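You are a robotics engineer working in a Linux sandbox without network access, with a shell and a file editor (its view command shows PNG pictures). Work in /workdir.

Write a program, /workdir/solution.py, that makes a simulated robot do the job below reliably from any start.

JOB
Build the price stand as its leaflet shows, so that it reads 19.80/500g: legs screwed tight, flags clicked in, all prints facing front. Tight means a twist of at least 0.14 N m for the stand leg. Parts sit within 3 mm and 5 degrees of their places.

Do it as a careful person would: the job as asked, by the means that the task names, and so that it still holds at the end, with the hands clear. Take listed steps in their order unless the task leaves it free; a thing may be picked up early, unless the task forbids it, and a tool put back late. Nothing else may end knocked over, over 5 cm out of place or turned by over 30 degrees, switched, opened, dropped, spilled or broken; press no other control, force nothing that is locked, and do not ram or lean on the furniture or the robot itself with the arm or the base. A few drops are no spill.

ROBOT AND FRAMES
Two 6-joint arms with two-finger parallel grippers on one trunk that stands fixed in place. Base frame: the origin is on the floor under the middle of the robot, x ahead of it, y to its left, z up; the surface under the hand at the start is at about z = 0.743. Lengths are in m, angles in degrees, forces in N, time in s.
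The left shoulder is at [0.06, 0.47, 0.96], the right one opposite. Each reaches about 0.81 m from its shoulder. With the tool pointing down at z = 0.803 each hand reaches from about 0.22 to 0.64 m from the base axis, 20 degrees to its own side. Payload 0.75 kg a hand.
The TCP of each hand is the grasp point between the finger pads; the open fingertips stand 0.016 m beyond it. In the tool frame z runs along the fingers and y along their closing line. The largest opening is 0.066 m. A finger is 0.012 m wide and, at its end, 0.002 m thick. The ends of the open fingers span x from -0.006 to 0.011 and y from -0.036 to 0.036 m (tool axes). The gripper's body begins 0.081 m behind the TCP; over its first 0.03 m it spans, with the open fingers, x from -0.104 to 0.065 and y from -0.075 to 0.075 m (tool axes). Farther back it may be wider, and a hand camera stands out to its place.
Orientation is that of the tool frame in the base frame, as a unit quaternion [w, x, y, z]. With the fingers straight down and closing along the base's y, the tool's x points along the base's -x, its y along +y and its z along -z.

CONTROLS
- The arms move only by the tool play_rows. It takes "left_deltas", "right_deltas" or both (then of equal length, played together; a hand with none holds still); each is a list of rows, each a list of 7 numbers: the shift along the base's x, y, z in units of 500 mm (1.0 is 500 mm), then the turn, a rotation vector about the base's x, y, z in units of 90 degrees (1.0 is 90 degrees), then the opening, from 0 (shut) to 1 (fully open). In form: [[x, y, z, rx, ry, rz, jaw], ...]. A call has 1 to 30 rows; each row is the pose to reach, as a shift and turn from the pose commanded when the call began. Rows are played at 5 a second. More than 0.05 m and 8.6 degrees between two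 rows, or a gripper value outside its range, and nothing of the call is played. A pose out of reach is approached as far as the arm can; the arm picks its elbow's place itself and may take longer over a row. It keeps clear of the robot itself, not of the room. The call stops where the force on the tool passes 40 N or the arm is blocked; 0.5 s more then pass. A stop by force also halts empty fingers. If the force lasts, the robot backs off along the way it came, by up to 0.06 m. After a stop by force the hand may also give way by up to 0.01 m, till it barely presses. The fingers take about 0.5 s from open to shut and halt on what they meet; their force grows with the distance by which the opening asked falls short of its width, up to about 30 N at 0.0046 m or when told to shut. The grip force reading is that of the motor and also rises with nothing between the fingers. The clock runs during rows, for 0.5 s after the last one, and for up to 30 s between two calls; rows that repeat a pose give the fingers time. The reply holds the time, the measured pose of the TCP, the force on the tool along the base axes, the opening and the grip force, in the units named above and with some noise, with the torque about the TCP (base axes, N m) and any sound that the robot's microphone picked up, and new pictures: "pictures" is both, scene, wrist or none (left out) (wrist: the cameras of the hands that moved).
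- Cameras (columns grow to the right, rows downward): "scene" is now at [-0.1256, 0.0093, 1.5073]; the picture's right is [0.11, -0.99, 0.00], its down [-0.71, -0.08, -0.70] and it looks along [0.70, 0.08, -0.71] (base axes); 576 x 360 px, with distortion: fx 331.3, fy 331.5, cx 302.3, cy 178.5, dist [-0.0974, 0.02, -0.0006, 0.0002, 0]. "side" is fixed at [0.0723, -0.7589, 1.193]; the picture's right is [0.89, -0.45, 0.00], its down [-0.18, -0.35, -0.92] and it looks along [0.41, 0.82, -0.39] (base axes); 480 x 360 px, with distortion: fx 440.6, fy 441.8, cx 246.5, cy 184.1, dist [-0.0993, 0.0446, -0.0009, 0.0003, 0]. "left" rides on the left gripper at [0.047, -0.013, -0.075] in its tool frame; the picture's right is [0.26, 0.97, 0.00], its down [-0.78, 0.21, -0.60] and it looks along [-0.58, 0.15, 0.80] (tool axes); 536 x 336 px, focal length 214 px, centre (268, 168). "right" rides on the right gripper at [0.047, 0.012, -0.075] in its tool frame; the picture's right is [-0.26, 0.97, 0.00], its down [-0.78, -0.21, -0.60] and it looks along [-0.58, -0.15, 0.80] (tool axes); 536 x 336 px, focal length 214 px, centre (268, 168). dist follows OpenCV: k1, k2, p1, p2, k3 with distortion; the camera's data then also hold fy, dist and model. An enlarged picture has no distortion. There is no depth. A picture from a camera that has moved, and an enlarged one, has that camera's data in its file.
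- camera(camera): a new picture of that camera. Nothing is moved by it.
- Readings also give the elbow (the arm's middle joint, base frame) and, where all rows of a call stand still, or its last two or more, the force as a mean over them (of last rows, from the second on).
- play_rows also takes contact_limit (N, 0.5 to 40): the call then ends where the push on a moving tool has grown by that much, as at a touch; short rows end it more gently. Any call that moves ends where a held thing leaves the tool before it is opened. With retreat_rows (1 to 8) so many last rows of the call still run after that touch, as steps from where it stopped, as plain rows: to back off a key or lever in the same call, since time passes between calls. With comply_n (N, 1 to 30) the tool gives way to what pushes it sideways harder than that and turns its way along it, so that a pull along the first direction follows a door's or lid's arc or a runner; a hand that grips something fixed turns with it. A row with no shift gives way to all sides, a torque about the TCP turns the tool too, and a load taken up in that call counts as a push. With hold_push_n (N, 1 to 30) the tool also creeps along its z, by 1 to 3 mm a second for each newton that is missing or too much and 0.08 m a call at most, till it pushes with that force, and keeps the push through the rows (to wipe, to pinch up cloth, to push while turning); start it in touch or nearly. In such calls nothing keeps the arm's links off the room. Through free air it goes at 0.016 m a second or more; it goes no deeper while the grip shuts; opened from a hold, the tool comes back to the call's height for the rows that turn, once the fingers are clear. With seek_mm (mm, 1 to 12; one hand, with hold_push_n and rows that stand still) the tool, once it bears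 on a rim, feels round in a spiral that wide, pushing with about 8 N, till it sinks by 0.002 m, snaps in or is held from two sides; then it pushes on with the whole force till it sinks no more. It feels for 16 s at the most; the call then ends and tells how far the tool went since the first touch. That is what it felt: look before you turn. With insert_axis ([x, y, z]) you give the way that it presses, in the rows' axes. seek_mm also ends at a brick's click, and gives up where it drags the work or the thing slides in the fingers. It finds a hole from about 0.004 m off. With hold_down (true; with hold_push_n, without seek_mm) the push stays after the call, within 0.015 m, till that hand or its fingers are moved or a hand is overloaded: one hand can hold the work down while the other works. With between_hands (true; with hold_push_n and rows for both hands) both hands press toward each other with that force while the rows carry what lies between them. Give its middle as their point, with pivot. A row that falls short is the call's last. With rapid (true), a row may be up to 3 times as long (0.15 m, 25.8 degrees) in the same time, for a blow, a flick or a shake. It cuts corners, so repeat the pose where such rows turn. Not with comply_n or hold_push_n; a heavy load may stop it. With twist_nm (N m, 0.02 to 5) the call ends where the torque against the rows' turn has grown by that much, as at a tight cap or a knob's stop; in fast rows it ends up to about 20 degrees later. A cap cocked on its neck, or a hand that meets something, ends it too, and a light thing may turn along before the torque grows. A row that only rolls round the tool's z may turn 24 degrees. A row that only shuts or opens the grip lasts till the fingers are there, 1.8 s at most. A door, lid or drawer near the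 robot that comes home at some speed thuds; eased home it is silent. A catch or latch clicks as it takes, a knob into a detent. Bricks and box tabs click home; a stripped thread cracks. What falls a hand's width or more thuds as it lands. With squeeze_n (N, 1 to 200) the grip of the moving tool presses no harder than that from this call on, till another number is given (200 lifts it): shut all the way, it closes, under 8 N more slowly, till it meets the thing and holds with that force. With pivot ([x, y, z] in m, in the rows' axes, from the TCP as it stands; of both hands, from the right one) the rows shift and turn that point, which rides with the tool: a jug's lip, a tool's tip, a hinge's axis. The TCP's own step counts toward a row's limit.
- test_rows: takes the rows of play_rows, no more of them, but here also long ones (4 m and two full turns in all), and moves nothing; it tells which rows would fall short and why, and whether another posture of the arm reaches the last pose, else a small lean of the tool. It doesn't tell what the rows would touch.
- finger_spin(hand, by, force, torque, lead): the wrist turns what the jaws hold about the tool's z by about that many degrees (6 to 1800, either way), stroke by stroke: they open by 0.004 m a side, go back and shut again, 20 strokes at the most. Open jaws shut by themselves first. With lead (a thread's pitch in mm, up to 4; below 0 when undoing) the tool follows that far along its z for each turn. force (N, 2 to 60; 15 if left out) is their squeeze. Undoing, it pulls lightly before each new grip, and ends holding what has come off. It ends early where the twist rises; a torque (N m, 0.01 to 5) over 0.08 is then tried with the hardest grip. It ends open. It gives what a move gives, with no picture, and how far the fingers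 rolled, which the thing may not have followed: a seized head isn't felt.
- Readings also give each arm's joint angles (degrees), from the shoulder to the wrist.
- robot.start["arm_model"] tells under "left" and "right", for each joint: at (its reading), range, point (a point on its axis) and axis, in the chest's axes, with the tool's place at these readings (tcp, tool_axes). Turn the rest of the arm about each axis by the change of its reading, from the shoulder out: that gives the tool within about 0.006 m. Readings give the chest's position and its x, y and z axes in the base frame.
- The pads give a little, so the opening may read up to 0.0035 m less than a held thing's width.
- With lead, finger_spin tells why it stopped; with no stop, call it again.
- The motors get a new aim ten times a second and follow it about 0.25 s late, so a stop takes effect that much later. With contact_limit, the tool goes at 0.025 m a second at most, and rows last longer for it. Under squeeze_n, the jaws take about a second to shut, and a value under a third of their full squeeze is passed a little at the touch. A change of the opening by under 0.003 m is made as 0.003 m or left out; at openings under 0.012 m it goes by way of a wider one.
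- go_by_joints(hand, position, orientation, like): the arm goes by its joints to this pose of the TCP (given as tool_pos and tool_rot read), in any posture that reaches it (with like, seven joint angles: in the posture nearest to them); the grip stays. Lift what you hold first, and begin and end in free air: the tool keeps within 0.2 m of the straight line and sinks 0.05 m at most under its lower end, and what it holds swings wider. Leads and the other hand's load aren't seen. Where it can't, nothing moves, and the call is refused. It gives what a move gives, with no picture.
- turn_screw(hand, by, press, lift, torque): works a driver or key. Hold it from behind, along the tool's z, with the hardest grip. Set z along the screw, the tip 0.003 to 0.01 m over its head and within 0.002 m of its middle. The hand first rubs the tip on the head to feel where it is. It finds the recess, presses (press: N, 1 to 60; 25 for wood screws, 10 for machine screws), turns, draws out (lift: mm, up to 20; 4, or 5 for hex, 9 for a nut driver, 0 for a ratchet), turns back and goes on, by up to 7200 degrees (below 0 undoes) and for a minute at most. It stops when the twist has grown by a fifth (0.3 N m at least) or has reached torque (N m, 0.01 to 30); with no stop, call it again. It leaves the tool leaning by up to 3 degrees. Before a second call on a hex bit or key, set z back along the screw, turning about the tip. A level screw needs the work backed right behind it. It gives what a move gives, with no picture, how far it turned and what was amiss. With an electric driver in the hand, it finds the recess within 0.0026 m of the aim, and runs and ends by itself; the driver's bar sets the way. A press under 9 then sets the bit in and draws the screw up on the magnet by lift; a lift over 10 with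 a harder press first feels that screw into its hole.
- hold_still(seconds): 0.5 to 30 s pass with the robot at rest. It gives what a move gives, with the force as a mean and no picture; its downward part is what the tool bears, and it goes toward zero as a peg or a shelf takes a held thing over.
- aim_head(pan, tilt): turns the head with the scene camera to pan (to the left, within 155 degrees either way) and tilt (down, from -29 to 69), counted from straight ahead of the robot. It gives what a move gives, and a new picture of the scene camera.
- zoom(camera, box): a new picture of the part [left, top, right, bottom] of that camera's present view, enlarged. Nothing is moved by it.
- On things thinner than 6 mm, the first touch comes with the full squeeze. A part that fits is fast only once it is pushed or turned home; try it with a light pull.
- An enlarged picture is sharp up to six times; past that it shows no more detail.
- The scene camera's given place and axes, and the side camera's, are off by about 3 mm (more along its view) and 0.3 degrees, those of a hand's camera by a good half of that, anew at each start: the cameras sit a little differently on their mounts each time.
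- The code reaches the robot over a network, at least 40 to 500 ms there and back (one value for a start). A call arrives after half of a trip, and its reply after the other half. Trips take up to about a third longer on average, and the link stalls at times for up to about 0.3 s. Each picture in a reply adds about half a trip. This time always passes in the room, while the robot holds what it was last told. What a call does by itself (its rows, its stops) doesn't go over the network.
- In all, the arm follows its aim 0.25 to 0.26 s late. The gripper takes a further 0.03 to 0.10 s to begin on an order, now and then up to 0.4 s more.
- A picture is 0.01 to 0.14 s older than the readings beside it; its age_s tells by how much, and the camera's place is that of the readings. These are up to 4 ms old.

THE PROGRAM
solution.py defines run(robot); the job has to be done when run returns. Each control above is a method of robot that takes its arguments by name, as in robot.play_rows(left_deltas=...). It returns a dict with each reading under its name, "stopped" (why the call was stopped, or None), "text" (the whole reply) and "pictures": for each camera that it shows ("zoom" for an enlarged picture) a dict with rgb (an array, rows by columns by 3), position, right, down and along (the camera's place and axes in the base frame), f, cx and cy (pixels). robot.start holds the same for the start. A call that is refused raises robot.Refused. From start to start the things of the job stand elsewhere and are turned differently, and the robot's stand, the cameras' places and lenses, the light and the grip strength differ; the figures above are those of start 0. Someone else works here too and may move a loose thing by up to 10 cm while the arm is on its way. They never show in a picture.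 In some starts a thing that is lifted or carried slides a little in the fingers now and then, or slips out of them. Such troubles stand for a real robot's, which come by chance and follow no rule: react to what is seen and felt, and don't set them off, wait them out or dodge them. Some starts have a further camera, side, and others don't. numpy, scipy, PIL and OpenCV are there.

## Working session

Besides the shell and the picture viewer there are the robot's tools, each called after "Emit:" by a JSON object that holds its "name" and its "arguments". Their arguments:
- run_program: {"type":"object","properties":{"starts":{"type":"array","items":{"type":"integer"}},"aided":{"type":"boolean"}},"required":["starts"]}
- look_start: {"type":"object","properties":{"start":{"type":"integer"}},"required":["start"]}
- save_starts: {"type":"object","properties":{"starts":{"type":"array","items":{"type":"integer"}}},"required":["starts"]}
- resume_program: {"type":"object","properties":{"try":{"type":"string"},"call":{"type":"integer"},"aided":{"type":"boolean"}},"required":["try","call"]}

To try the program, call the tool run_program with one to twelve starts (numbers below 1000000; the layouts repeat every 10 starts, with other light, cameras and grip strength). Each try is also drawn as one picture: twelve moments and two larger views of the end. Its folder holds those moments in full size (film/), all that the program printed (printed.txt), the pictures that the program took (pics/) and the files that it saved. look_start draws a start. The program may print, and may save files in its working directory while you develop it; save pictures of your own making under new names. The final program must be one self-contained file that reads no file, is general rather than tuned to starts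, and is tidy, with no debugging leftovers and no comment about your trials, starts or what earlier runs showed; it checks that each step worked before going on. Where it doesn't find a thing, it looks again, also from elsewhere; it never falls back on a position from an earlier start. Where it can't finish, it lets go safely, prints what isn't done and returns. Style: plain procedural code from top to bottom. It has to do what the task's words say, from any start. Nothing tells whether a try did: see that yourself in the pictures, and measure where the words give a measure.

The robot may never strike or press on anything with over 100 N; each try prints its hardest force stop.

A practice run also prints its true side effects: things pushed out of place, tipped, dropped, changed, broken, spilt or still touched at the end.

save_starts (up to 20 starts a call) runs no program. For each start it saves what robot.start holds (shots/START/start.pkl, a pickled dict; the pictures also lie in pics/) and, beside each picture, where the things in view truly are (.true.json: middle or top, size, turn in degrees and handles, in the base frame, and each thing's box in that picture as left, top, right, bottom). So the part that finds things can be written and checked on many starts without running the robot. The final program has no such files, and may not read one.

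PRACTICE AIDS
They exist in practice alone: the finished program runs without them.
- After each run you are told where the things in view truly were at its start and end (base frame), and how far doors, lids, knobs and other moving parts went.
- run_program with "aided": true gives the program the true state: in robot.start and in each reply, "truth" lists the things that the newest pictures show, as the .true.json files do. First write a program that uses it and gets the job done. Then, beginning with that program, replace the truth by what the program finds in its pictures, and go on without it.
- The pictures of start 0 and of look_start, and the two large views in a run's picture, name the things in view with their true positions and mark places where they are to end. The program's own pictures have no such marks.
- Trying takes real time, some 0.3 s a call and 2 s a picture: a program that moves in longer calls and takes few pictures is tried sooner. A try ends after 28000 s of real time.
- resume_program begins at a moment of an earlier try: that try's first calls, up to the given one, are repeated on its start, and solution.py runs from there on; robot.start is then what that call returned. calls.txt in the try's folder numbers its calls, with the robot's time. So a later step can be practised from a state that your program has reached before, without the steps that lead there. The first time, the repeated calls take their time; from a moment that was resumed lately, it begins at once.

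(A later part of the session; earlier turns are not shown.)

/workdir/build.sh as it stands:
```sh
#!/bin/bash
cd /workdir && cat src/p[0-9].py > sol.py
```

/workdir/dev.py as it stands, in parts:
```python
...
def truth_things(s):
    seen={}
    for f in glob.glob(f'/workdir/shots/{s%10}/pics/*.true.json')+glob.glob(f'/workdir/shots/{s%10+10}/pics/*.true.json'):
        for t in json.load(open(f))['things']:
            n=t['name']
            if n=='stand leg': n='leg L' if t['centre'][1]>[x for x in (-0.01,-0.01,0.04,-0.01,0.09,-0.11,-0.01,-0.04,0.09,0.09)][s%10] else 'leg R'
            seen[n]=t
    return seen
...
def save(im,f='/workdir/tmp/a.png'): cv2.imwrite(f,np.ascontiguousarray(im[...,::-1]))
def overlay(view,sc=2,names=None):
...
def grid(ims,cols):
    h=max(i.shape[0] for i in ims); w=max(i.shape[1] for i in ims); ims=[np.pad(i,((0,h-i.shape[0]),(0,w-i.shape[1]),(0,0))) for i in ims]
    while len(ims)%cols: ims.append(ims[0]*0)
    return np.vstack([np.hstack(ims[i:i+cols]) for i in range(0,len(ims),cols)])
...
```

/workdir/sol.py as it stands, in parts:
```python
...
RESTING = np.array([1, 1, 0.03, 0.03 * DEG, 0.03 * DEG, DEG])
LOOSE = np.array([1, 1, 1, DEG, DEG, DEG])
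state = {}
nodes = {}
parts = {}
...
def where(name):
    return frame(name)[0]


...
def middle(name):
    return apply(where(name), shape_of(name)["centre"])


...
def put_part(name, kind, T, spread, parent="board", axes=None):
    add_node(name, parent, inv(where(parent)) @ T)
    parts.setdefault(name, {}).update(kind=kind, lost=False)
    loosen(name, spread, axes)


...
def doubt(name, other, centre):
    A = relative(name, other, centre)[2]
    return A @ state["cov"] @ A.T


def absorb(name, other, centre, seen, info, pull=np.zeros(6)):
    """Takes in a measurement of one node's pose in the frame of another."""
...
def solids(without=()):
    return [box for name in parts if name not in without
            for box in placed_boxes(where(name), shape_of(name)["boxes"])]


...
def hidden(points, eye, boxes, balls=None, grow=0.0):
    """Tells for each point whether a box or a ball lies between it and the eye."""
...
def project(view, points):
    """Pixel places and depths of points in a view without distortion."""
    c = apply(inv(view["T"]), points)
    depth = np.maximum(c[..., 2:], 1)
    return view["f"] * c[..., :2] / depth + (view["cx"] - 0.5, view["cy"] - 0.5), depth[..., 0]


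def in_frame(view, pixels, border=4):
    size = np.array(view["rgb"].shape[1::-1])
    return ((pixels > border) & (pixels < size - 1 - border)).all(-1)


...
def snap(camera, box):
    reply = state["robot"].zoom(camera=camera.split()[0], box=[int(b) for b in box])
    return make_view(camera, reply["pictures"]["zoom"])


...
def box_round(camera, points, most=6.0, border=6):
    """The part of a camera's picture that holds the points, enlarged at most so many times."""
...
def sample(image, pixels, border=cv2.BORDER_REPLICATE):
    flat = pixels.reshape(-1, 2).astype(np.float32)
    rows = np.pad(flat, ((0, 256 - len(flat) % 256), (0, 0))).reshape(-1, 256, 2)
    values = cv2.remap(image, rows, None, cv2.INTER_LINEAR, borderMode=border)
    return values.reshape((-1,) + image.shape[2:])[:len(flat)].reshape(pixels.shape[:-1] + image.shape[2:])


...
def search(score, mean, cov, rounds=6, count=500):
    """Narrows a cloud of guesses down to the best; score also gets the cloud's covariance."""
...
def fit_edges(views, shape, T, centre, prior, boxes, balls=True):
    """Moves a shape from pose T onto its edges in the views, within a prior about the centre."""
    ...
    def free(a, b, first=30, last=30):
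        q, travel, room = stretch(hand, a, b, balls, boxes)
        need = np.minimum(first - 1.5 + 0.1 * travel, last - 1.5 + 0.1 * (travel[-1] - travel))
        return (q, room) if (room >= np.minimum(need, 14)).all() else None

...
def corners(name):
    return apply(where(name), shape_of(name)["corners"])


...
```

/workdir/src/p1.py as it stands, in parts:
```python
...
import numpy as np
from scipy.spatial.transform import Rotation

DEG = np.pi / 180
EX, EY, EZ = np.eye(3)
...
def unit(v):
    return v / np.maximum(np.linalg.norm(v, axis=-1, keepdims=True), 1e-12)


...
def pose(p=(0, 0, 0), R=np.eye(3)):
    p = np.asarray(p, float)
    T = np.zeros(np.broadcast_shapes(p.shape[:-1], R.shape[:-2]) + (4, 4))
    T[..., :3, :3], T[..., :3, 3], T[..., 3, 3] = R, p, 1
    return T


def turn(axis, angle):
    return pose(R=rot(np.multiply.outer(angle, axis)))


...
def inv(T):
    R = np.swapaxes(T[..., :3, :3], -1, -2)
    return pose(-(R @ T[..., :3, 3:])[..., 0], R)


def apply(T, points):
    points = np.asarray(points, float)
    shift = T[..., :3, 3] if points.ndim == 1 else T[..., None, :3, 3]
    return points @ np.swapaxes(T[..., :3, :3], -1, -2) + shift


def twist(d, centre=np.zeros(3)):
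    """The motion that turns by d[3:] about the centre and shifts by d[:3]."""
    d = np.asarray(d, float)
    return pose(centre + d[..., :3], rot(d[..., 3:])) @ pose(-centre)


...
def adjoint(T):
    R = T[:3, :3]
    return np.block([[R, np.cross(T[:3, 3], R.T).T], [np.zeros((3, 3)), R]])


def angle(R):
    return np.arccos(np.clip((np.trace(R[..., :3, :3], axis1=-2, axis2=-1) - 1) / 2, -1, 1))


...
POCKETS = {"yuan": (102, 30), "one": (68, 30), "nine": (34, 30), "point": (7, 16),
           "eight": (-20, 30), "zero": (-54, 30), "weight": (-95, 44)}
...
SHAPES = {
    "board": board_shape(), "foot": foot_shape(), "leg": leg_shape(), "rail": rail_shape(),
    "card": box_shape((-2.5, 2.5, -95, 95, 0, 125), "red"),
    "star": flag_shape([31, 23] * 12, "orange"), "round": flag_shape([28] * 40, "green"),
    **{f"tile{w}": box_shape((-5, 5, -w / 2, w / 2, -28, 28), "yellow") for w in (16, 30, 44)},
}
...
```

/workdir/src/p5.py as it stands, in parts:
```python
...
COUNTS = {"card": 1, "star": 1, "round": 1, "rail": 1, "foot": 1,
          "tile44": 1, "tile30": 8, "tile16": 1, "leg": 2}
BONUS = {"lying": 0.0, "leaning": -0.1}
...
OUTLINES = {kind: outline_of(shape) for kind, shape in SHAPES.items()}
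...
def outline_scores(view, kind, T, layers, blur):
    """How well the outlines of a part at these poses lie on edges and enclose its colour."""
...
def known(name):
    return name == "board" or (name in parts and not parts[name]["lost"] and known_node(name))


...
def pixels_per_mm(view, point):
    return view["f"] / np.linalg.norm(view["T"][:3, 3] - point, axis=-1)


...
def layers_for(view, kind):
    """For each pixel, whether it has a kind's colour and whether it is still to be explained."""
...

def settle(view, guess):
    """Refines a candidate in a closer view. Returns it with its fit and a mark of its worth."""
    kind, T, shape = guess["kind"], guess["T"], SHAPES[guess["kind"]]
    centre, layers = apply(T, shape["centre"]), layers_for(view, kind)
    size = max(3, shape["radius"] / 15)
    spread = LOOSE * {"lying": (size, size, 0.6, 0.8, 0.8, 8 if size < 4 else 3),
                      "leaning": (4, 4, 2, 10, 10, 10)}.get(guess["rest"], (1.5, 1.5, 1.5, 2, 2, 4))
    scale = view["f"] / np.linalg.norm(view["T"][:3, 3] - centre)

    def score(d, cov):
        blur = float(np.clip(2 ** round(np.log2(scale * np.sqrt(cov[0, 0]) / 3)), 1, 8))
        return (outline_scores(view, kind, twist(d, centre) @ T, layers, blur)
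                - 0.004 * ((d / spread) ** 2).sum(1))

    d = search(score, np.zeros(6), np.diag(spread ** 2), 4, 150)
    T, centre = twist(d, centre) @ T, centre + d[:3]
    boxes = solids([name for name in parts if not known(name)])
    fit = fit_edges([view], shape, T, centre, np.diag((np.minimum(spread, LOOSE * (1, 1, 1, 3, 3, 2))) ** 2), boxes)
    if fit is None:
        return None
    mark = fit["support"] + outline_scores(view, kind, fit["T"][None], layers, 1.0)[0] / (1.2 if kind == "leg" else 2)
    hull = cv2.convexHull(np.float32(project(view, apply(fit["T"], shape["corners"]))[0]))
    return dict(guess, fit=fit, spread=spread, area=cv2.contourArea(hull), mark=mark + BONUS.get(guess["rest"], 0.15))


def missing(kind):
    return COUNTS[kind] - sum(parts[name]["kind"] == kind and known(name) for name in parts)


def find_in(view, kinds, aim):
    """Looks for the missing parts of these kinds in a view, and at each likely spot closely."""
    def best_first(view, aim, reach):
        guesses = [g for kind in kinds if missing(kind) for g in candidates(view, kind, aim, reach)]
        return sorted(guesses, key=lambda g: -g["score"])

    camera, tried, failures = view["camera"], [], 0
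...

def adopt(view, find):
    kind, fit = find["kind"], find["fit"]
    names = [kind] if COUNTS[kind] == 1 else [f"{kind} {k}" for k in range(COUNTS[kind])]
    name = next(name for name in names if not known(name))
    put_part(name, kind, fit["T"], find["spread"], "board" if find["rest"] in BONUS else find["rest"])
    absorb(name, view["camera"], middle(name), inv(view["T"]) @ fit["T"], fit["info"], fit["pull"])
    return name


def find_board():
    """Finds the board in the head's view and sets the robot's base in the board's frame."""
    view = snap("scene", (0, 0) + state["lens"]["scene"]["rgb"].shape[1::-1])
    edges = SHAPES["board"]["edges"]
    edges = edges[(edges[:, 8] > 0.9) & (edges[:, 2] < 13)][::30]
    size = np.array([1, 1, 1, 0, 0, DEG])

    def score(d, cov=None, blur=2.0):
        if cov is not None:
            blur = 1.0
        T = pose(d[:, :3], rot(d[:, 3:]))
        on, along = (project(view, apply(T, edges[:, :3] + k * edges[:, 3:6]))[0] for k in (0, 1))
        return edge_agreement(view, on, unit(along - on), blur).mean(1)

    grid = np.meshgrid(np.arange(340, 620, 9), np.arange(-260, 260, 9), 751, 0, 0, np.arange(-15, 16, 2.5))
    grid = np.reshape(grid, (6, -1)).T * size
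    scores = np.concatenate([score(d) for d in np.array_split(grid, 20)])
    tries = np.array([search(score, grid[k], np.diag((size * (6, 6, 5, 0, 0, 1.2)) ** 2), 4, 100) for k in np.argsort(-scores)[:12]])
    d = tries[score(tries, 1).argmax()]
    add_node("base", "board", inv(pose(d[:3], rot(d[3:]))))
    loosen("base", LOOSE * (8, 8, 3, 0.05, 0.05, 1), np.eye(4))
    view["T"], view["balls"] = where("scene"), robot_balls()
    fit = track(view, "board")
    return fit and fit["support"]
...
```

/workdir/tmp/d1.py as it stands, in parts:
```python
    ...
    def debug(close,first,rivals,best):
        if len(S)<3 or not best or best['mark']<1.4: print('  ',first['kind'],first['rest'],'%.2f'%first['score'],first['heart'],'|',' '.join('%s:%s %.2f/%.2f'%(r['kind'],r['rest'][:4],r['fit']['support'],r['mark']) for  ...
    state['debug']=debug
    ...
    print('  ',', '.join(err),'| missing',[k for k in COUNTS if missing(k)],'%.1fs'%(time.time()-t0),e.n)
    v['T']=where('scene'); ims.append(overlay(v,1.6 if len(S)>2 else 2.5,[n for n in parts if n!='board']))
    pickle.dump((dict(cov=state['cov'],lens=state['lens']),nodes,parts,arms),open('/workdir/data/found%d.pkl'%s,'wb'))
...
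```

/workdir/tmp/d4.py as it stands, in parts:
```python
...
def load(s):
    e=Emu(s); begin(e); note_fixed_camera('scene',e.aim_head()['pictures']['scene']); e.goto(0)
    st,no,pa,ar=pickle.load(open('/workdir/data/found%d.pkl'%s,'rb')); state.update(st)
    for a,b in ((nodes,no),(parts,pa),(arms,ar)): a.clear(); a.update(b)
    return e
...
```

View /workdir/tmp/a.png

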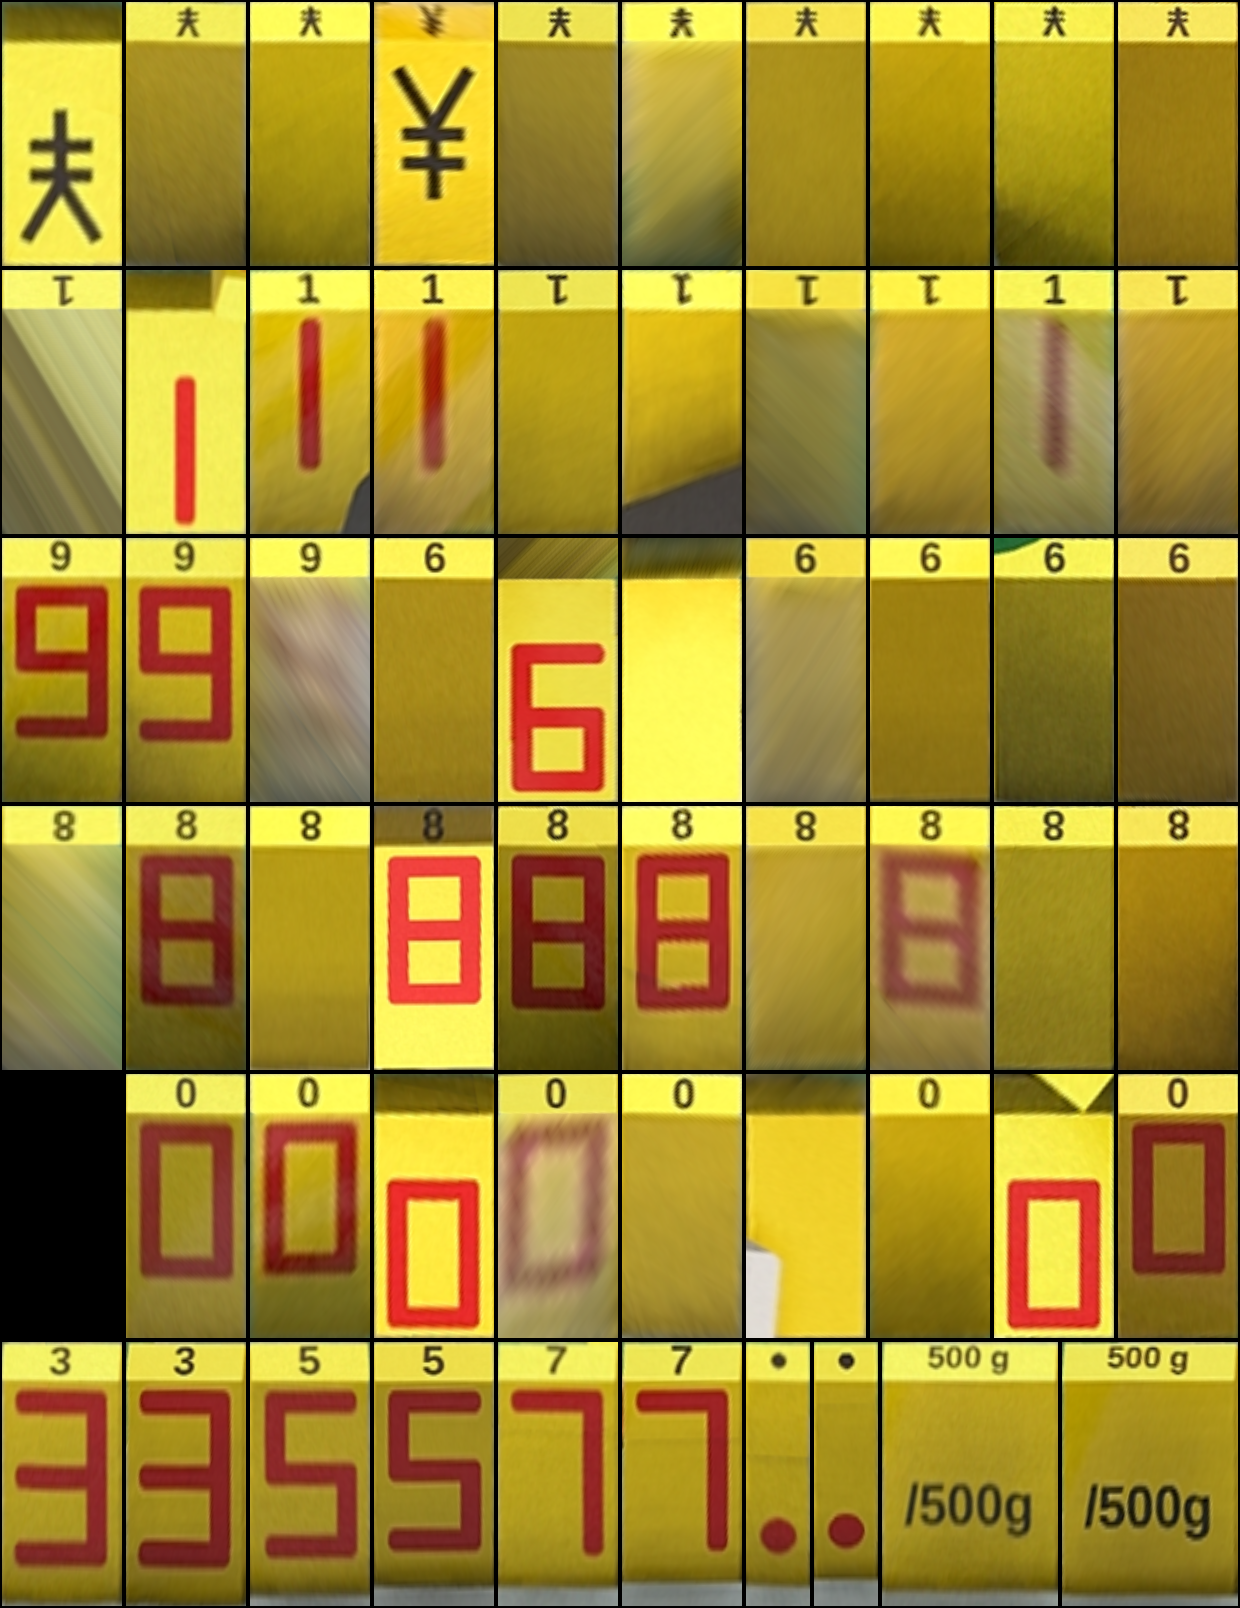

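```bash
cd /workdir && cat > tmp/d5.py <<'E'
from tmp.d4 import *
ims=[]
for s in (31,34):
    e=load(s); th=truth_things(s)
    for n in th:
        if n in('weight tile','point tile','number three tile','number seven tile','red name card','orange star flag','green round flag'): print(n,th[n])
    for n in parts:
        if n!='board': print(n,six(where(n)))
    for n in('tile44 0','tile16 0','card'):
        v=snap('scene',box_round('scene',corners(n))); ims.append(overlay(v,1.3))
save(grid(ims,2))
E
./py tmp/d5.py | cut -c1-260
```

```text
point tile {'name': 'point tile', 'centre': [0.571, -0.235, 0.78], 'size': [0.016, 0.01, 0.056], 'yaw': -90.0, 'tilt': 0, 'foot_top_z': [0.752, 0.808]}
weight tile {'name': 'weight tile', 'centre': [0.455, 0.215, 0.78], 'size': [0.044, 0.01, 0.056], 'yaw': -90.0, 'tilt': 0, 'foot_top_z': [0.752, 0.808], 'box': [291, 139, 322, 163]}
red name card {'name': 'red name card', 'centre': [0.595, -0.01, 0.814], 'size': [0.19, 0.005, 0.125], 'yaw': -90.0, 'tilt': 0, 'foot_top_z': [0.752, 0.877], 'box': [140, 185, 222, 240]}
orange star flag {'name': 'orange star flag', 'centre': [0.33, 0.05, 0.832], 'size': [0.062, 0.014, 0.155], 'yaw': -90.0, 'tilt': 0, 'foot_top_z': [0.755, 0.91], 'box': [153, 35, 227, 67]}
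green round flag {'name': 'green round flag', 'centre': [0.33, -0.07, 0.831], 'size': [0.056, 0.014, 0.152], 'yaw': -90.0, 'tilt': 0, 'foot_top_z': [0.755, 0.907], 'box': [0, 7, 120, 31]}
number three tile {'name': 'number three tile', 'centre': [0.397, 0.215, 0.78], 'size': [0.03, 0.01, 0.056], 'yaw': -90.0, 'tilt': 0, 'foot_top_z': [0.752, 0.808], 'box': [305, 108, 332, 130]}
card [139.93  -0.19  -3.09  -0.07   0.47  -0.05]
star [-123.88   60.28   15.26    0.06    0.1    -0.  ]
round [-123.08  -60.3    15.35   -0.05   -0.22    0.45]
rail [80.18  0.17 -0.36 -0.04  0.43 -0.02]
foot [-24.78   0.04   0.38  -0.1    0.37  -0.05]
tile30 0 [  73.64 -178.66   27.7    -2.24   -0.11  153.01]
tile16 [ 118.59 -225.81   29.55   -1.63   -4.69   -0.19]
tile30 1 [ -40.01 -179.42   27.93   -0.61   -0.49   33.66]
tile30 2 [-55.21 226.16  29.54   2.19  -5.68   1.62]
tile44 [  2.04 225.9   29.87   1.73  -4.94   1.3 ]
tile30 3 [-114.44 -225.89   30.38   -1.82   -4.06   -1.01]
tile30 4 [118.76 225.95  29.32   1.66  -4.82   1.88]
tile30 5 [-145.69 -129.4    27.47   -0.48   -1.     23.36]
tile30 6 [204.13 222.29  -3.01  -4.66  89.85   4.77]
tile30 7 [ 16.89 277.02  20.04   0.    -1.14  67.99]
leg 0 [ -66.9   144.45   15.53  122.33   23.32 -108.75]
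leg 1 [-117.13 -149.51   15.09   -4.34   96.3     3.35]Traceback (most recent call last):
  File "/workdir/tmp/d5.py", line 10, in <module>
    v=snap('scene',box_round('scene',corners(n))); ims.append(overlay(v,1.3))
                                     ~~~~~~~^^^
  File "/workdir/sol.py", line 1545, in corners
    return apply(where(name), shape_of(name)["corners"])
                 ~~~~~^^^^^^
  File "/workdir/sol.py", line 391, in where
    return frame(name)[0]
           ~~~~~^^^^^^
  File "/workdir/sol.py", line 379, in frame
    node = nodes[name]
           ~~~~~^^^^^^
KeyError: 'tile44 0'
```

View /workdir/tmp/a.png

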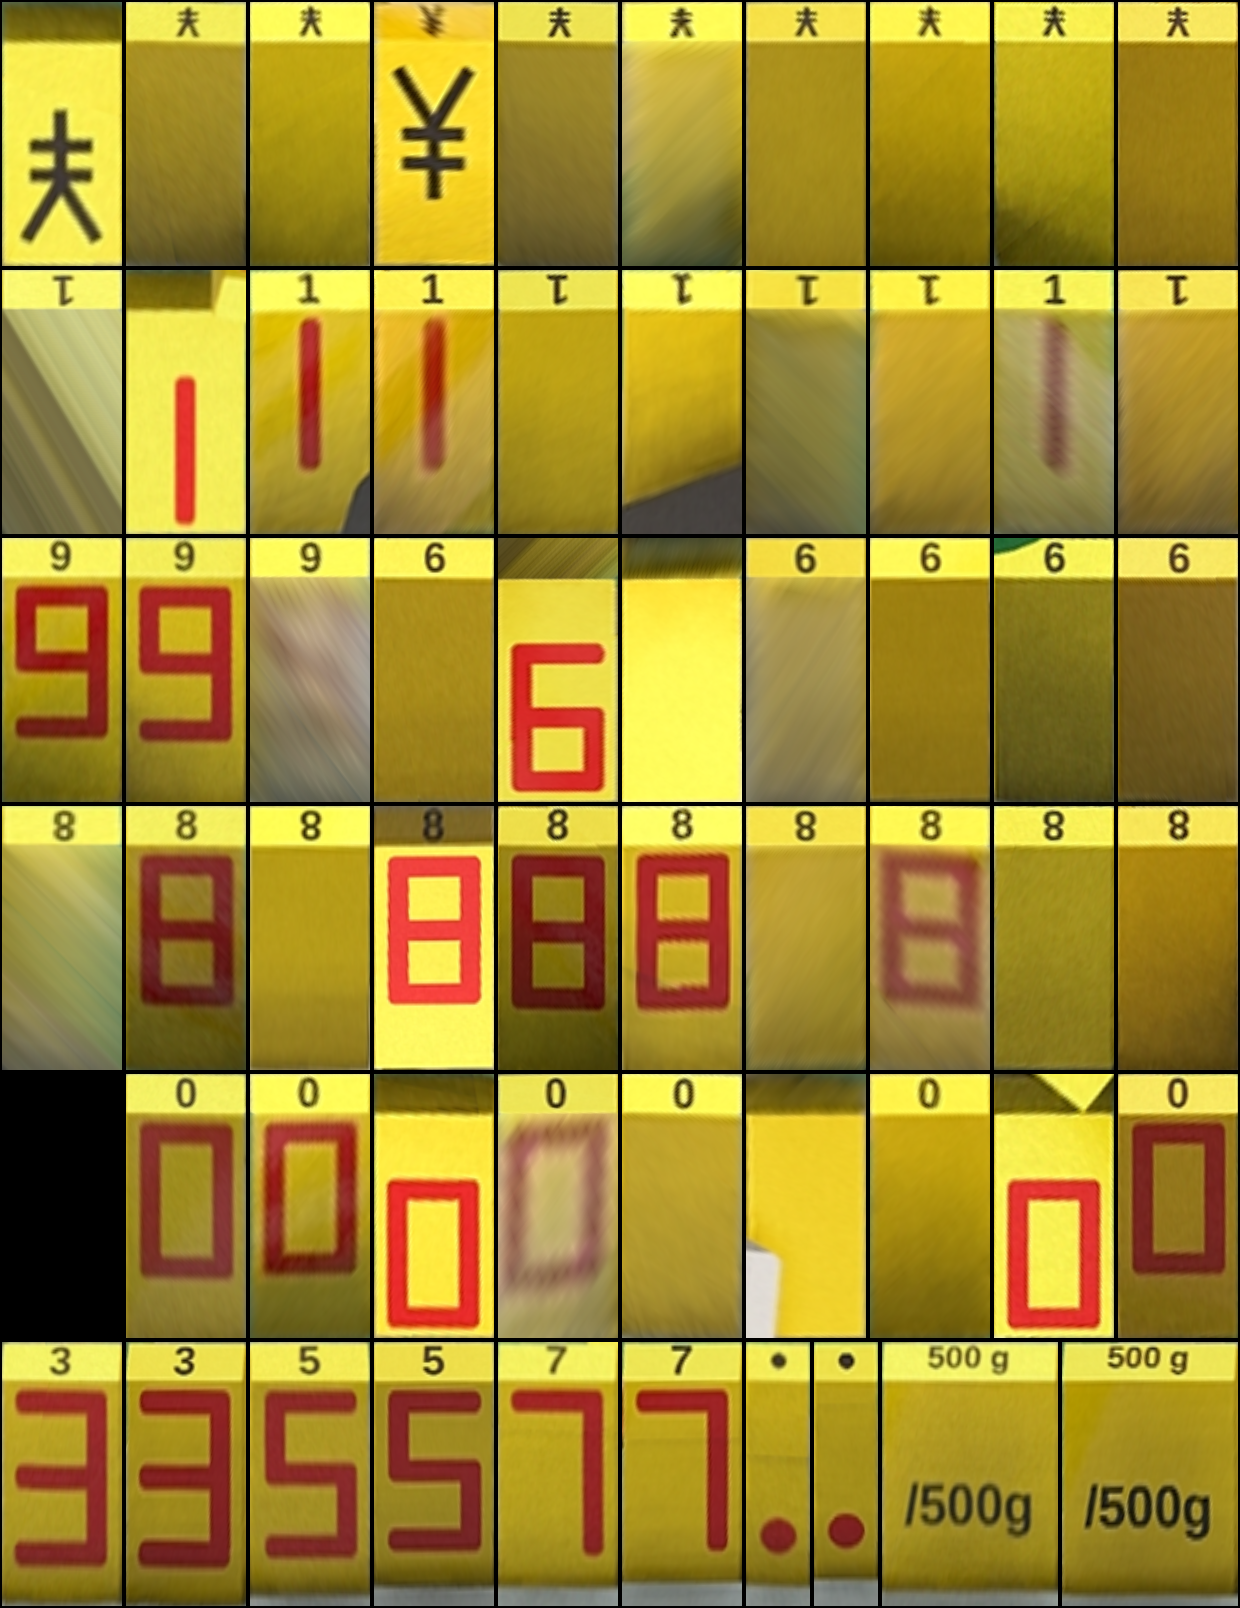

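```bash
cd /workdir && python3 - <<'E'
p='/workdir/src/p5.py'; s=open(p).read()
def rep(a,b,new):
    global s
    s=s[:s.index(a)]+new+s[s.index(b):]
rep('def settle','def missing','''def settle(view, guess):
    """Refines a candidate in a close view. Returns it with its fit and a mark of its worth."""
    kind, T, shape = guess["kind"], guess["T"], SHAPES[guess["kind"]]
    centre, layers = apply(T, shape["centre"]), layers_for(view, kind)
    size, loose = max(3, shape["radius"] / 15), guess["rest"] in BONUS
    spread = LOOSE * {"lying": (size, size, 0.6, 0.8, 0.8, 8 if size < 4 else 3),
                      "leaning": (4, 4, 2, 10, 10, 10)}.get(guess["rest"], (0.7, 0.7, 0.7, 1, 1, 3))
    prior = np.diag(spread ** 2) + doubt("board" if loose else guess["rest"], view["camera"], centre)
    boxes = solids([name for name in parts if not known(name)])

    def score(d, cov):
        blur = float(np.clip(2 ** round(np.log2(pixels_per_mm(view, centre) * np.sqrt(cov[0, 0]) / 3)), 1, 8))
        return (outline_scores(view, kind, twist(d, centre) @ T, layers, blur)
                - 0.004 * (d @ np.linalg.inv(prior) * d).sum(1))

    if loose:
        d = search(score, np.zeros(6), prior, 4, 150)
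        T, centre = twist(d, centre) @ T, centre + d[:3]
        prior = np.diag(np.minimum(spread, LOOSE * (1, 1, 1, 3, 3, 2)) ** 2)
    fit = fit_edges([view], shape, T, centre, prior, boxes)
    if fit is None or (loose and overlap(kind, fit["T"], boxes) > 4):
        return None
    outline = outline_scores(view, kind, fit["T"][None], layers, 1.0)[0]
    hull = cv2.convexHull(np.float32(project(view, apply(fit["T"], shape["corners"]))[0]))
    mark = fit["support"] + outline / (1.2 if kind == "leg" else 2) + BONUS.get(guess["rest"], 0.2)
    return dict(guess, fit=fit, spread=spread, area=cv2.contourArea(hull), mark=mark)


def overlap(kind, T, boxes):
    """How deep a part at pose T would reach into the boxes."""
    points = apply(T, OUTLINES[kind][:, :3])
    return max((half - np.abs(apply(B, points))).min(1).max() for B, half in boxes)


''')
rep('def adopt','def find_board','''def adopt(view, find):
    """Enters a find among the parts, under the first name of its kind that is free."""
    kind, fit, shape = find["kind"], find["fit"], SHAPES[find["kind"]]
    names = [kind] if COUNTS[kind] == 1 else [f"{kind} {k}" for k in range(COUNTS[kind])]
    name, T = next(name for name in names if not known(name)), fit["T"]
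    if kind in ("rail", "foot", "card", "star", "round"):
        about = twist(np.r_[0, 0, 0, np.pi * T[:3, 2]], T[:3, 3]) 
        if front_mark(view, name, about @ T) > front_mark(view, name, T):
            T = about @ T
    put_part(name, kind, T, find["spread"], "board" if find["rest"] in BONUS else find["rest"])
    parts[name]["prints"] = np.zeros((len(TILES), 4))
    absorb(name, view["camera"], middle(name), inv(view["T"]) @ T, fit["info"], fit["pull"])
    read_tile(view, name, T)


def front_mark(view, name, T):
    """How well a view bears out that a part's front is where pose T has it."""
    shape = SHAPES[name]
    if name == "foot":
        return T[:3, 0] @ (where(name)[:3, 0] if name in parts else EX)
    if name == "rail":
        fit = fit_edges([view], shape, T, T[:3, 3], np.diag((0.3 * RESTING) ** 2), solids([name]))
        return fit["support"] if fit else 0
    facing = -np.sign(apply(inv(T), view["T"][:3, 3])[0])
    if name == "card":
        return facing
    points = [(-2.5 * facing, y, z) for y in range(-12, 13) for z in range(104, 121)]
    colours = sample(view["rgb"], project(view, apply(T, points))[0])
    return facing * ((colours.min(1) > 0.7 * colours.max(1)).mean() - 0.08)


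''')
s=s.replace('''def find_board''','''# ---------------------------------------------------------------------------- reading the tiles
# Each tile gathers evidence for every print and for each of the four ways round that it can be.

TILES = {"yuan": "Y", "one": "1", "nine": "9", "point": ".", "eight": "8", "zero": "0",
         "weight": "/500g", "three": "3", "five": "5", "seven": "7"}
FLIPS = [np.eye(4)] + [turn(axis, np.pi) for axis in (EX, EY, EZ)]
FACES = ((pose((-5, 0, 0), np.c_[-EY, EZ, -EX]), 56), (pose((0, 0, 28), np.c_[-EY, EX, EZ]), 10))
YUAN = np.array([[(-9, 21), (0, 7.5)], [(9, 21), (0, 7.5)], [(0, 7.5), (0, -10)],
                 [(-6.5, 5), (6.5, 5)], [(-6.5, -2.3), (6.5, -2.3)]])
DIGITS = {"1": "gh", "9": "feabdcf"[::-1], "8": "abfeacd", "0": "abfea", "3": "abdcdfe",
          "5": "bacdfe", "7": "abf"}
DIGITS["9"] = "dcabfe"
NODES = dict(zip("abcdefgh", [(u, v) for v in (23.5, 7.1, -9.3) for u in (-9.2, 9.2)] + [(0, 23.5), (0, -9.3)]))


def tile_kind(tile):
    return f"tile{POCKETS.get(tile, (0, 30))[1]}"


def draw_print(tile, height):
    """The ink on a tile's front or on its top end, at two cells a mm."""
    text, front = TILES[tile], height > 10
    ink = np.zeros((10 * height, 10 * int(tile_kind(tile)[4:])), np.uint8)

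    def draw(strokes, width):
        pixels = np.array(strokes) * (10, -10) + np.array(ink.shape[::-1]) / 2
        cv2.polylines(ink, np.int32(pixels), False, 255, int(10 * width))

    if text == "Y":
        draw(YUAN if front else 0.21 * (YUAN - (0, 5.5)), 3.2 if front else 1.0)
    elif text == ".":
        draw([[(0, -5 * front)] * 2], 8.5 if front else 3.8)
    elif front and text in DIGITS:
        draw([[NODES[node] for node in DIGITS[text]]], 4.7)
    elif text == "1":
        draw([[(-1.6, 2), (0.2, 3.1), (0.2, -3.1), (-1.8, -3.1), (2, -3.1)]], 1.2)
    else:
        page = cv2.putText(np.zeros((200, 600), np.uint8), text if front else text.strip("/"),
                           (20, 120), cv2.FONT_HERSHEY_SIMPLEX, 3, 255, 13)
        x, y, w, h = cv2.boundingRect(page)
        size = (310, 110) if front else (200, 70) if len(text) > 1 else (49, 74)
        top, left = (ink.shape[0] - size[1]) // 2, (ink.shape[1] - size[0]) // 2
        ink[top:top + size[1], left:left + size[0]] = cv2.resize(page[y:y + h, x:x + w], size)
    return cv2.resize(ink.astype(np.float32) / 255, None, fx=0.2, fy=0.2, interpolation=cv2.INTER_AREA)


PRINTS = {(tile, height): draw_print(tile, height) for tile in TILES for _, height in FACES}


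def face_costs(view, name, face, height):
    """How badly a face that the view shows fits a blank and each print; None if it does not show."""
    kind, eye = parts[name]["kind"], view["T"][:3, 3]
    width, facing = int(kind[4:]), unit(apply(inv(face), eye))[2]
    if facing < 0.2:
        return None
    v, u = np.mgrid[height / 2 - 0.25:-height / 2:-0.5, 0.25 - width / 2:width / 2:0.5]
    points = apply(face, np.c_[u.ravel(), v.ravel(), 0 * u.ravel()])
    pixels = project(view, points)[0].reshape(u.shape + (2,))
    shows = ~hidden(points, eye, solids([name]), view["balls"], 1).reshape(u.shape) & in_frame(view, pixels)
    shows = np.float32(shows & (np.abs(u) < width / 2 - 1) & (np.abs(v) < height / 2 - 0.7))
    green = sample(view["tones"], pixels)[..., 1] ** 2
    kernel = np.ones((1, 17) if height == 10 else (17, 17), np.uint8)
    ink = shows * (1 - green / cv2.morphologyEx(green, cv2.MORPH_CLOSE, kernel))
    blur = [np.hypot(0.5, 1.2 / np.linalg.norm(step - pixels[0, 0])) for step in (pixels[0, 1], pixels[1, 0])]
    blank = (ink ** 2).sum() + 0.06 ** 2 * ink.size
    costs = np.full(len(TILES), blank)
    for k, tile in enumerate(TILES):
        if tile_kind(tile) == kind:
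            glyph = cv2.GaussianBlur(PRINTS[tile, height], (0, 0), blur[0], sigmaY=blur[1])
            cross, energy = (cv2.matchTemplate(np.pad(a, 3), b, cv2.TM_CCORR)
                             for a, b in ((ink, glyph), (shows, glyph ** 2)))
            gain = np.clip(cross / (energy + 1e-6), min(facing, 0.45), 0.9)
            costs[k] += (gain ** 2 * energy - 2 * gain * cross).min()
    return blank, costs


def read_tile(view, name, T):
    """Adds what a view shows of a tile's faces to its evidence."""
    if not name.startswith("tile"):
        return
    for face, height in FACES:
        seen = [face_costs(view, name, T @ flip @ face, height) for flip in FLIPS]
        if any(seen):
            blank = next(blank for blank, _ in filter(None, seen))
            costs = np.transpose([own[1] if own else np.full(len(TILES), blank) for own in seen])
            parts[name]["prints"] -= np.minimum(8 * (costs / costs.min() - 1), 10)


def tile_named(tile):
    """The part that is likeliest to be a tile, turned the way round that its prints show."""
    names = [name for name in parts if parts[name]["kind"] == tile_kind(tile) and known(name)]
    rows = [k for k, other in enumerate(TILES) if tile_kind(other) == tile_kind(tile)]
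    table = np.reshape([parts[name]["prints"][rows].max(1) for name in names], (-1, len(rows)))
    for i, j in zip(*linear_sum_assignment(table, maximize=True)):
        if list(TILES)[rows[j]] == tile:
            part, at, cov = parts[names[i]], nodes[names[i]]["at"], state["cov"]
            flip = (part["prints"][rows[j]] + (0.5, 0, 0, 0)).argmax()
            part["prints"] = part["prints"][:, np.arange(4) ^ flip]
            nodes[names[i]]["T"] = nodes[names[i]]["T"] @ FLIPS[flip]
            cov[at] = adjoint(FLIPS[flip]) @ cov[at]
            cov[:, at] = cov[:, at] @ adjoint(FLIPS[flip]).T
            return names[i]
    return None


def find_board''')
s=s.replace('''DIGITS = {"1": "gh", "9": "feabdcf"[::-1], "8": "abfeacd", "0": "abfea", "3": "abdcdfe",
          "5": "bacdfe", "7": "abf"}
DIGITS["9"] = "dcabfe"''','''DIGITS = {"1": "gh", "9": "dcabfe", "8": "abfeacd", "0": "abfea", "3": "abdcdfe", "5": "bacdfe", "7": "abf"}''')
open(p,'w').write(s)
p='/workdir/src/p1.py'; s=open(p).read()
s=s.replace("from scipy.spatial","from scipy.optimize import linear_sum_assignment\nfrom scipy.spatial")
open(p,'w').write(s)
p='/workdir/tmp/d1.py'; s=open(p).read()
s=s.replace("    v['T']=where('scene')","""    for t in TILES:
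        n=tile_named(t)
        if n:
            P=parts[n]['prints']; k=list(TILES).index(t); rows=[i for i,o in enumerate(TILES) if tile_kind(o)==tile_kind(t) and i!=k]
            T=tp[t][1]; print('     ',t,'%.0fmm %.0fdeg'%(np.linalg.norm(middle(n)-T[:3,3]),angle(inv(T)@where(n))/DEG),'flip margin %.1f'%(P[k,0]-P[k,1:].max()),'id margin %.1f'%(P[k,0]-P[rows].max(initial=-99)),end=';')
    print('\\n    ',[(n,round(np.arctan2(where(n)[1,0],where(n)[0,0])/DEG)) for n in('rail','foot','card','star','round')])
    v['T']=where('scene')""").replace("best['mark']<1.4:","best['mark']<0:").replace("or not best or","or best and")
open(p,'w').write(s)
E
./build.sh; (./py tmp/d1.py 30 31 32 33 34 > tmp/o1.txt 2>&1 & sleep 1; ./py tmp/d1.py 35 36 37 38 39 > tmp/o2.txt 2>&1; wait); cat tmp/o1.txt tmp/o2.txt | sed 's/flip margin/f/g; s/id margin/i/g; s/      / /g'
```

```text
30 board 0.8403547671840355 [-4.13 -1.58 -5.63] [-0.    0.    0.02] 0.8s
   rail 0, yuan 1, one 1, nine 1, point 1, eight 0, zero 126, weight 1, card 1, leg L 1, leg R 1, star 1, round 1, five 1, three 1, foot 0, seven 1 | missing ['tile30'] 35.2s 26
 yuan 1mm 1deg f 10.0 i 10.0; one 1mm 1deg f 3.5 i 4.0; nine 1mm 1deg f 12.2 i 10.4; point 1mm 1deg f 10.3 i 99.0; eight 0mm 0deg f 0.9 i 0.6; weight 1mm 1deg f 8.2 i 99.0; three 1mm 2deg f 15.8 i 11.7; five 1mm 1deg f 12.2 i 11.2; seven 1mm 2deg f 16.3 i 13.8;
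     [('rail', 0), ('foot', 0), ('card', 0), ('star', 0), ('round', 0)]
31 board 0.867237687366167 [-1.4 -3.6 -2.3] [0.   0.   0.03] 0.8s
   rail 0, yuan 1, one 0, nine 2, point 1, eight 1, zero 1, weight 1, card 2, leg L 1, leg R 1, star 1, round 1, three 1, foot 0, seven 1, five 1 | missing [] 35.5s 25
 yuan 1mm 1deg f 10.0 i 4.6; one 0mm 0deg f 10.0 i 10.0; nine 2mm 2deg f 12.2 i 10.6; point 1mm 1deg f 10.2 i 99.0; eight 1mm 1deg f 10.9 i 10.7; zero 1mm 1deg f 9.9 i 14.3; weight 1mm 1deg f 7.3 i 99.0; three 1mm 2deg f 16.4 i 11.8; five 1mm 1deg f 12.3 i 11.2; seven 1mm 2deg f 17.4 i 15.5;
     [('rail', 0), ('foot', 0), ('card', 0), ('star', 0), ('round', 0)]
32 board 0.8580786026200873 [-4.12 -3.78  1.87] [ 0.    0.   -0.24] 0.8s
   rail 1, yuan 1, one 1, nine 1, point 1, eight 0, zero 1, weight 1, card 1, leg L 1, leg R 1, star 1, round 1, five 1, foot 0, three 1, seven 1 | missing [] 33.8s 24
 yuan 1mm 1deg f 10.0 i 3.2; one 1mm 1deg f 12.7 i 12.8; nine 1mm 1deg f 2.2 i 0.6; point 1mm 1deg f 10.1 i 99.0; eight 0mm 1deg f 10.0 i 2.1; zero 1mm 1deg f 9.3 i 12.9; weight 1mm 1deg f 8.9 i 99.0; three 1mm 1deg f 16.6 i 12.3; five 1mm 1deg f 12.0 i 11.2; seven 1mm 1deg f 16.0 i 14.3;
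     [('rail', 0), ('foot', 0), ('card', 0), ('star', 0), ('round', 0)]
33 board 0.8509719222462203 [-4.24  5.68 -0.35] [-0.   0.  -0.4] 0.8s
   rail 0, yuan 3, one 5, nine 1, point 1, eight 1, zero 1, weight 0, card 1, leg L 1, leg R 1, star 1, round 1, three 1, foot 1, five 1, seven 1 | missing [] 32.9s 24
 yuan 3mm 7deg f 11.9 i 11.5; one 5mm 1deg f 16.3 i 15.8; nine 1mm 1deg f 10.0 i 1.6; point 1mm 0deg f 10.3 i 99.0; eight 1mm 1deg f 11.1 i 9.5; zero 1mm 1deg f 10.0 i 10.0; weight 0mm 1deg f 8.2 i 99.0; three 1mm 1deg f 16.8 i 12.2; five 1mm 1deg f 12.3 i 11.3; seven 1mm 1deg f 20.0 i 17.0;
     [('rail', 0), ('foot', 0), ('card', 0), ('star', 0), ('round', 0)]
34 board 0.841541755888651 [-2.76 -3.86 -3.34] [0.   0.   0.04] 0.8s
   rail 0, yuan 2, one 1, nine 3, point 0, eight 1, zero 1, weight 1, card 1, leg L 1, leg R 1, star 1, round 1, five 1, foot 1, seven 1, three 1 | missing [] 34.0s 23
 yuan 2mm 1deg f 10.0 i 3.4; one 1mm 1deg f 10.0 i 5.9; nine 3mm 9deg f 10.0 i 10.0; point 0mm 0deg f 9.9 i 98.9; eight 1mm 1deg f 10.9 i 11.1; zero 1mm 179deg f 0.2 i 4.8; weight 1mm 1deg f 7.9 i 99.0; three 1mm 2deg f 17.4 i 12.7; five 1mm 1deg f 12.5 i 11.2; seven 1mm 1deg f 18.9 i 16.0;
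     [('rail', 0), ('foot', 0), ('card', 0), ('star', 0), ('round', 0)]
35 board 0.828125 [-0.55  8.05  1.22] [ 0.    0.   -0.04] 0.8s
   rail 0, yuan 1, one 2, nine 6, point 1, eight 1, zero 1, weight 0, card 1, leg L 2, leg R 1, star 1, round 1, five 0, three 1, foot 1, seven 12 | missing [] 36.4s 25
 yuan 1mm 1deg f 3.6 i 1.3; one 2mm 2deg f 10.0 i 3.4; nine 6mm 175deg f 0.0 i 0.0; point 1mm 1deg f 10.3 i 99.0; eight 1mm 3deg f 10.8 i 10.5; zero 1mm 1deg f 9.8 i 4.2; weight 0mm 1deg f 9.8 i 99.0; three 1mm 2deg f 15.6 i 12.1; five 0mm 1deg f 13.3 i 11.7; seven 12mm 13deg f 16.5 i 14.4;
     [('rail', 0), ('foot', 0), ('card', 0), ('star', 0), ('round', 1)]
36 board 0.8662280701754386 [-1.49  1.69 -5.07] [-0.    0.    0.13] 0.8s
   rail 0, yuan 1, one 0, nine 0, point 1, eight 0, zero 1, weight 0, card 1, leg L 1, leg R 1, star 1, round 1, foot 0, three 1, seven 0, five 1 | missing [] 33.4s 25
 yuan 1mm 2deg f 10.0 i 4.2; one 0mm 1deg f 1.3 i 2.3; nine 0mm 1deg f 2.9 i 0.9; point 1mm 0deg f 10.7 i 99.0; eight 0mm 1deg f 1.9 i 1.3; zero 1mm 180deg f 1.8 i 0.0; weight 0mm 1deg f 8.3 i 99.0; three 1mm 2deg f 16.3 i 11.8; five 1mm 1deg f 12.5 i 11.2; seven 0mm 2deg f 19.0 i 16.2;
     [('rail', 0), ('foot', 0), ('card', 0), ('star', 0), ('round', 0)]
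37 board 0.7858719646799117 [-3.93  2.62  3.74] [ 0.   -0.   -0.09] 0.8s
   rail 1, yuan 1, one 2, nine 0, point 1, eight 0, zero 4, weight 1, card 1, leg L 1, leg R 1, star 1, round 1, three 1, five 1, foot 0, seven 1 | missing [] 37.3s 25
 yuan 1mm 1deg f 10.0 i 4.4; one 2mm 1deg f 10.0 i 2.9; nine 0mm 0deg f 10.0 i 1.3; point 1mm 1deg f 10.3 i 99.0; eight 0mm 2deg f 11.2 i 7.3; zero 4mm 1deg f 9.7 i 3.2; weight 1mm 1deg f 8.4 i 99.0; three 1mm 2deg f 16.1 i 12.0; five 1mm 1deg f 12.5 i 11.0; seven 1mm 3deg f 19.9 i 16.0;
     [('rail', -1), ('foot', 0), ('card', 0), ('star', 0), ('round', 0)]
38 board 0.8562091503267973 [-4.74  5.93 -1.96] [-0.   -0.   -0.07] 0.8s
   rail 1, yuan 1, one 0, nine 1, point 0, eight 0, zero 2, weight 1, card 1, leg L 1, leg R 1, star 1, round 1, five 1, foot 1, seven 1, three 1 | missing [] 36.5s 23
 yuan 1mm 1deg f 10.0 i 4.0; one 0mm 1deg f 3.4 i 3.8; nine 1mm 1deg f 10.0 i 0.9; point 0mm 0deg f 10.0 i 99.0; eight 0mm 0deg f 10.0 i 2.8; zero 2mm 17deg f 9.9 i 9.9; weight 1mm 1deg f 8.6 i 99.0; three 1mm 2deg f 16.9 i 12.4; five 1mm 1deg f 13.5 i 11.7; seven 1mm 2deg f 19.6 i 15.6;
     [('rail', -170), ('foot', 0), ('card', 0), ('star', 0), ('round', 0)]
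39 board 0.8479657387580299 [-4.59  3.31 -5.34] [-0.   -0.   -0.04] 0.9s
   rail 0, yuan 1, one 0, nine 1, point 1, eight 1, zero 1, weight 0, card 1, leg L 1, leg R 1, star 1, round 1, five 1, three 1, foot 1, seven 1 | missing [] 34.6s 23
 yuan 1mm 1deg f 10.0 i 4.1; one 0mm 0deg f 4.4 i 4.6; nine 1mm 1deg f 10.0 i 1.9; point 1mm 1deg f 10.3 i 99.0; eight 1mm 1deg f 10.0 i 1.6; zero 1mm 1deg f 10.1 i 15.6; weight 0mm 0deg f 8.2 i 99.0; three 1mm 1deg f 17.3 i 12.6; five 1mm 1deg f 11.8 i 10.3; seven 1mm 2deg f 18.5 i 16.7;
     [('rail', 0), ('foot', 0), ('card', 0), ('star', 0), ('round', 0)]
```

```bash
cd /workdir && cat > tmp/d6.py <<'E'
from tmp.d4 import *
print(sorted(truth_things(3)))
ims=[]
for s in (33,35,36,38):
    e=load(s); v=snap('scene',box_round('scene',np.array([(x,y,z) for x in(-220,400) for y in(-480,480) for z in (0,60)],float)))
    for z in (-8,):
        g=np.stack(np.broadcast_arrays(np.arange(400,-240,-1.5)[:,None],np.arange(480,-480,-1.5)[None],z),-1)
        im=sample(v['rgb'],project(v,g.reshape(-1,3))[0]).reshape(g.shape).copy()
        for y in (-345,-320,320,345): im[::4,int((480-y)/1.5)]=(255,0,0)
        for x in (300,150,-150,-215): im[int((400-x)/1.5),::4]=(0,0,255)
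        ims.append(im)
save(grid(ims,2))
E
./py tmp/d6.py
```

```text
['green round flag', 'leg L', 'leg R', 'number eight tile', 'number five tile', 'number nine tile', 'number one tile', 'number three tile', 'number zero tile', 'orange star flag', 'parts board', 'point tile', 'red name card', 'stand foot', 'tile rail', 'weight tile', 'yuan tile']
```

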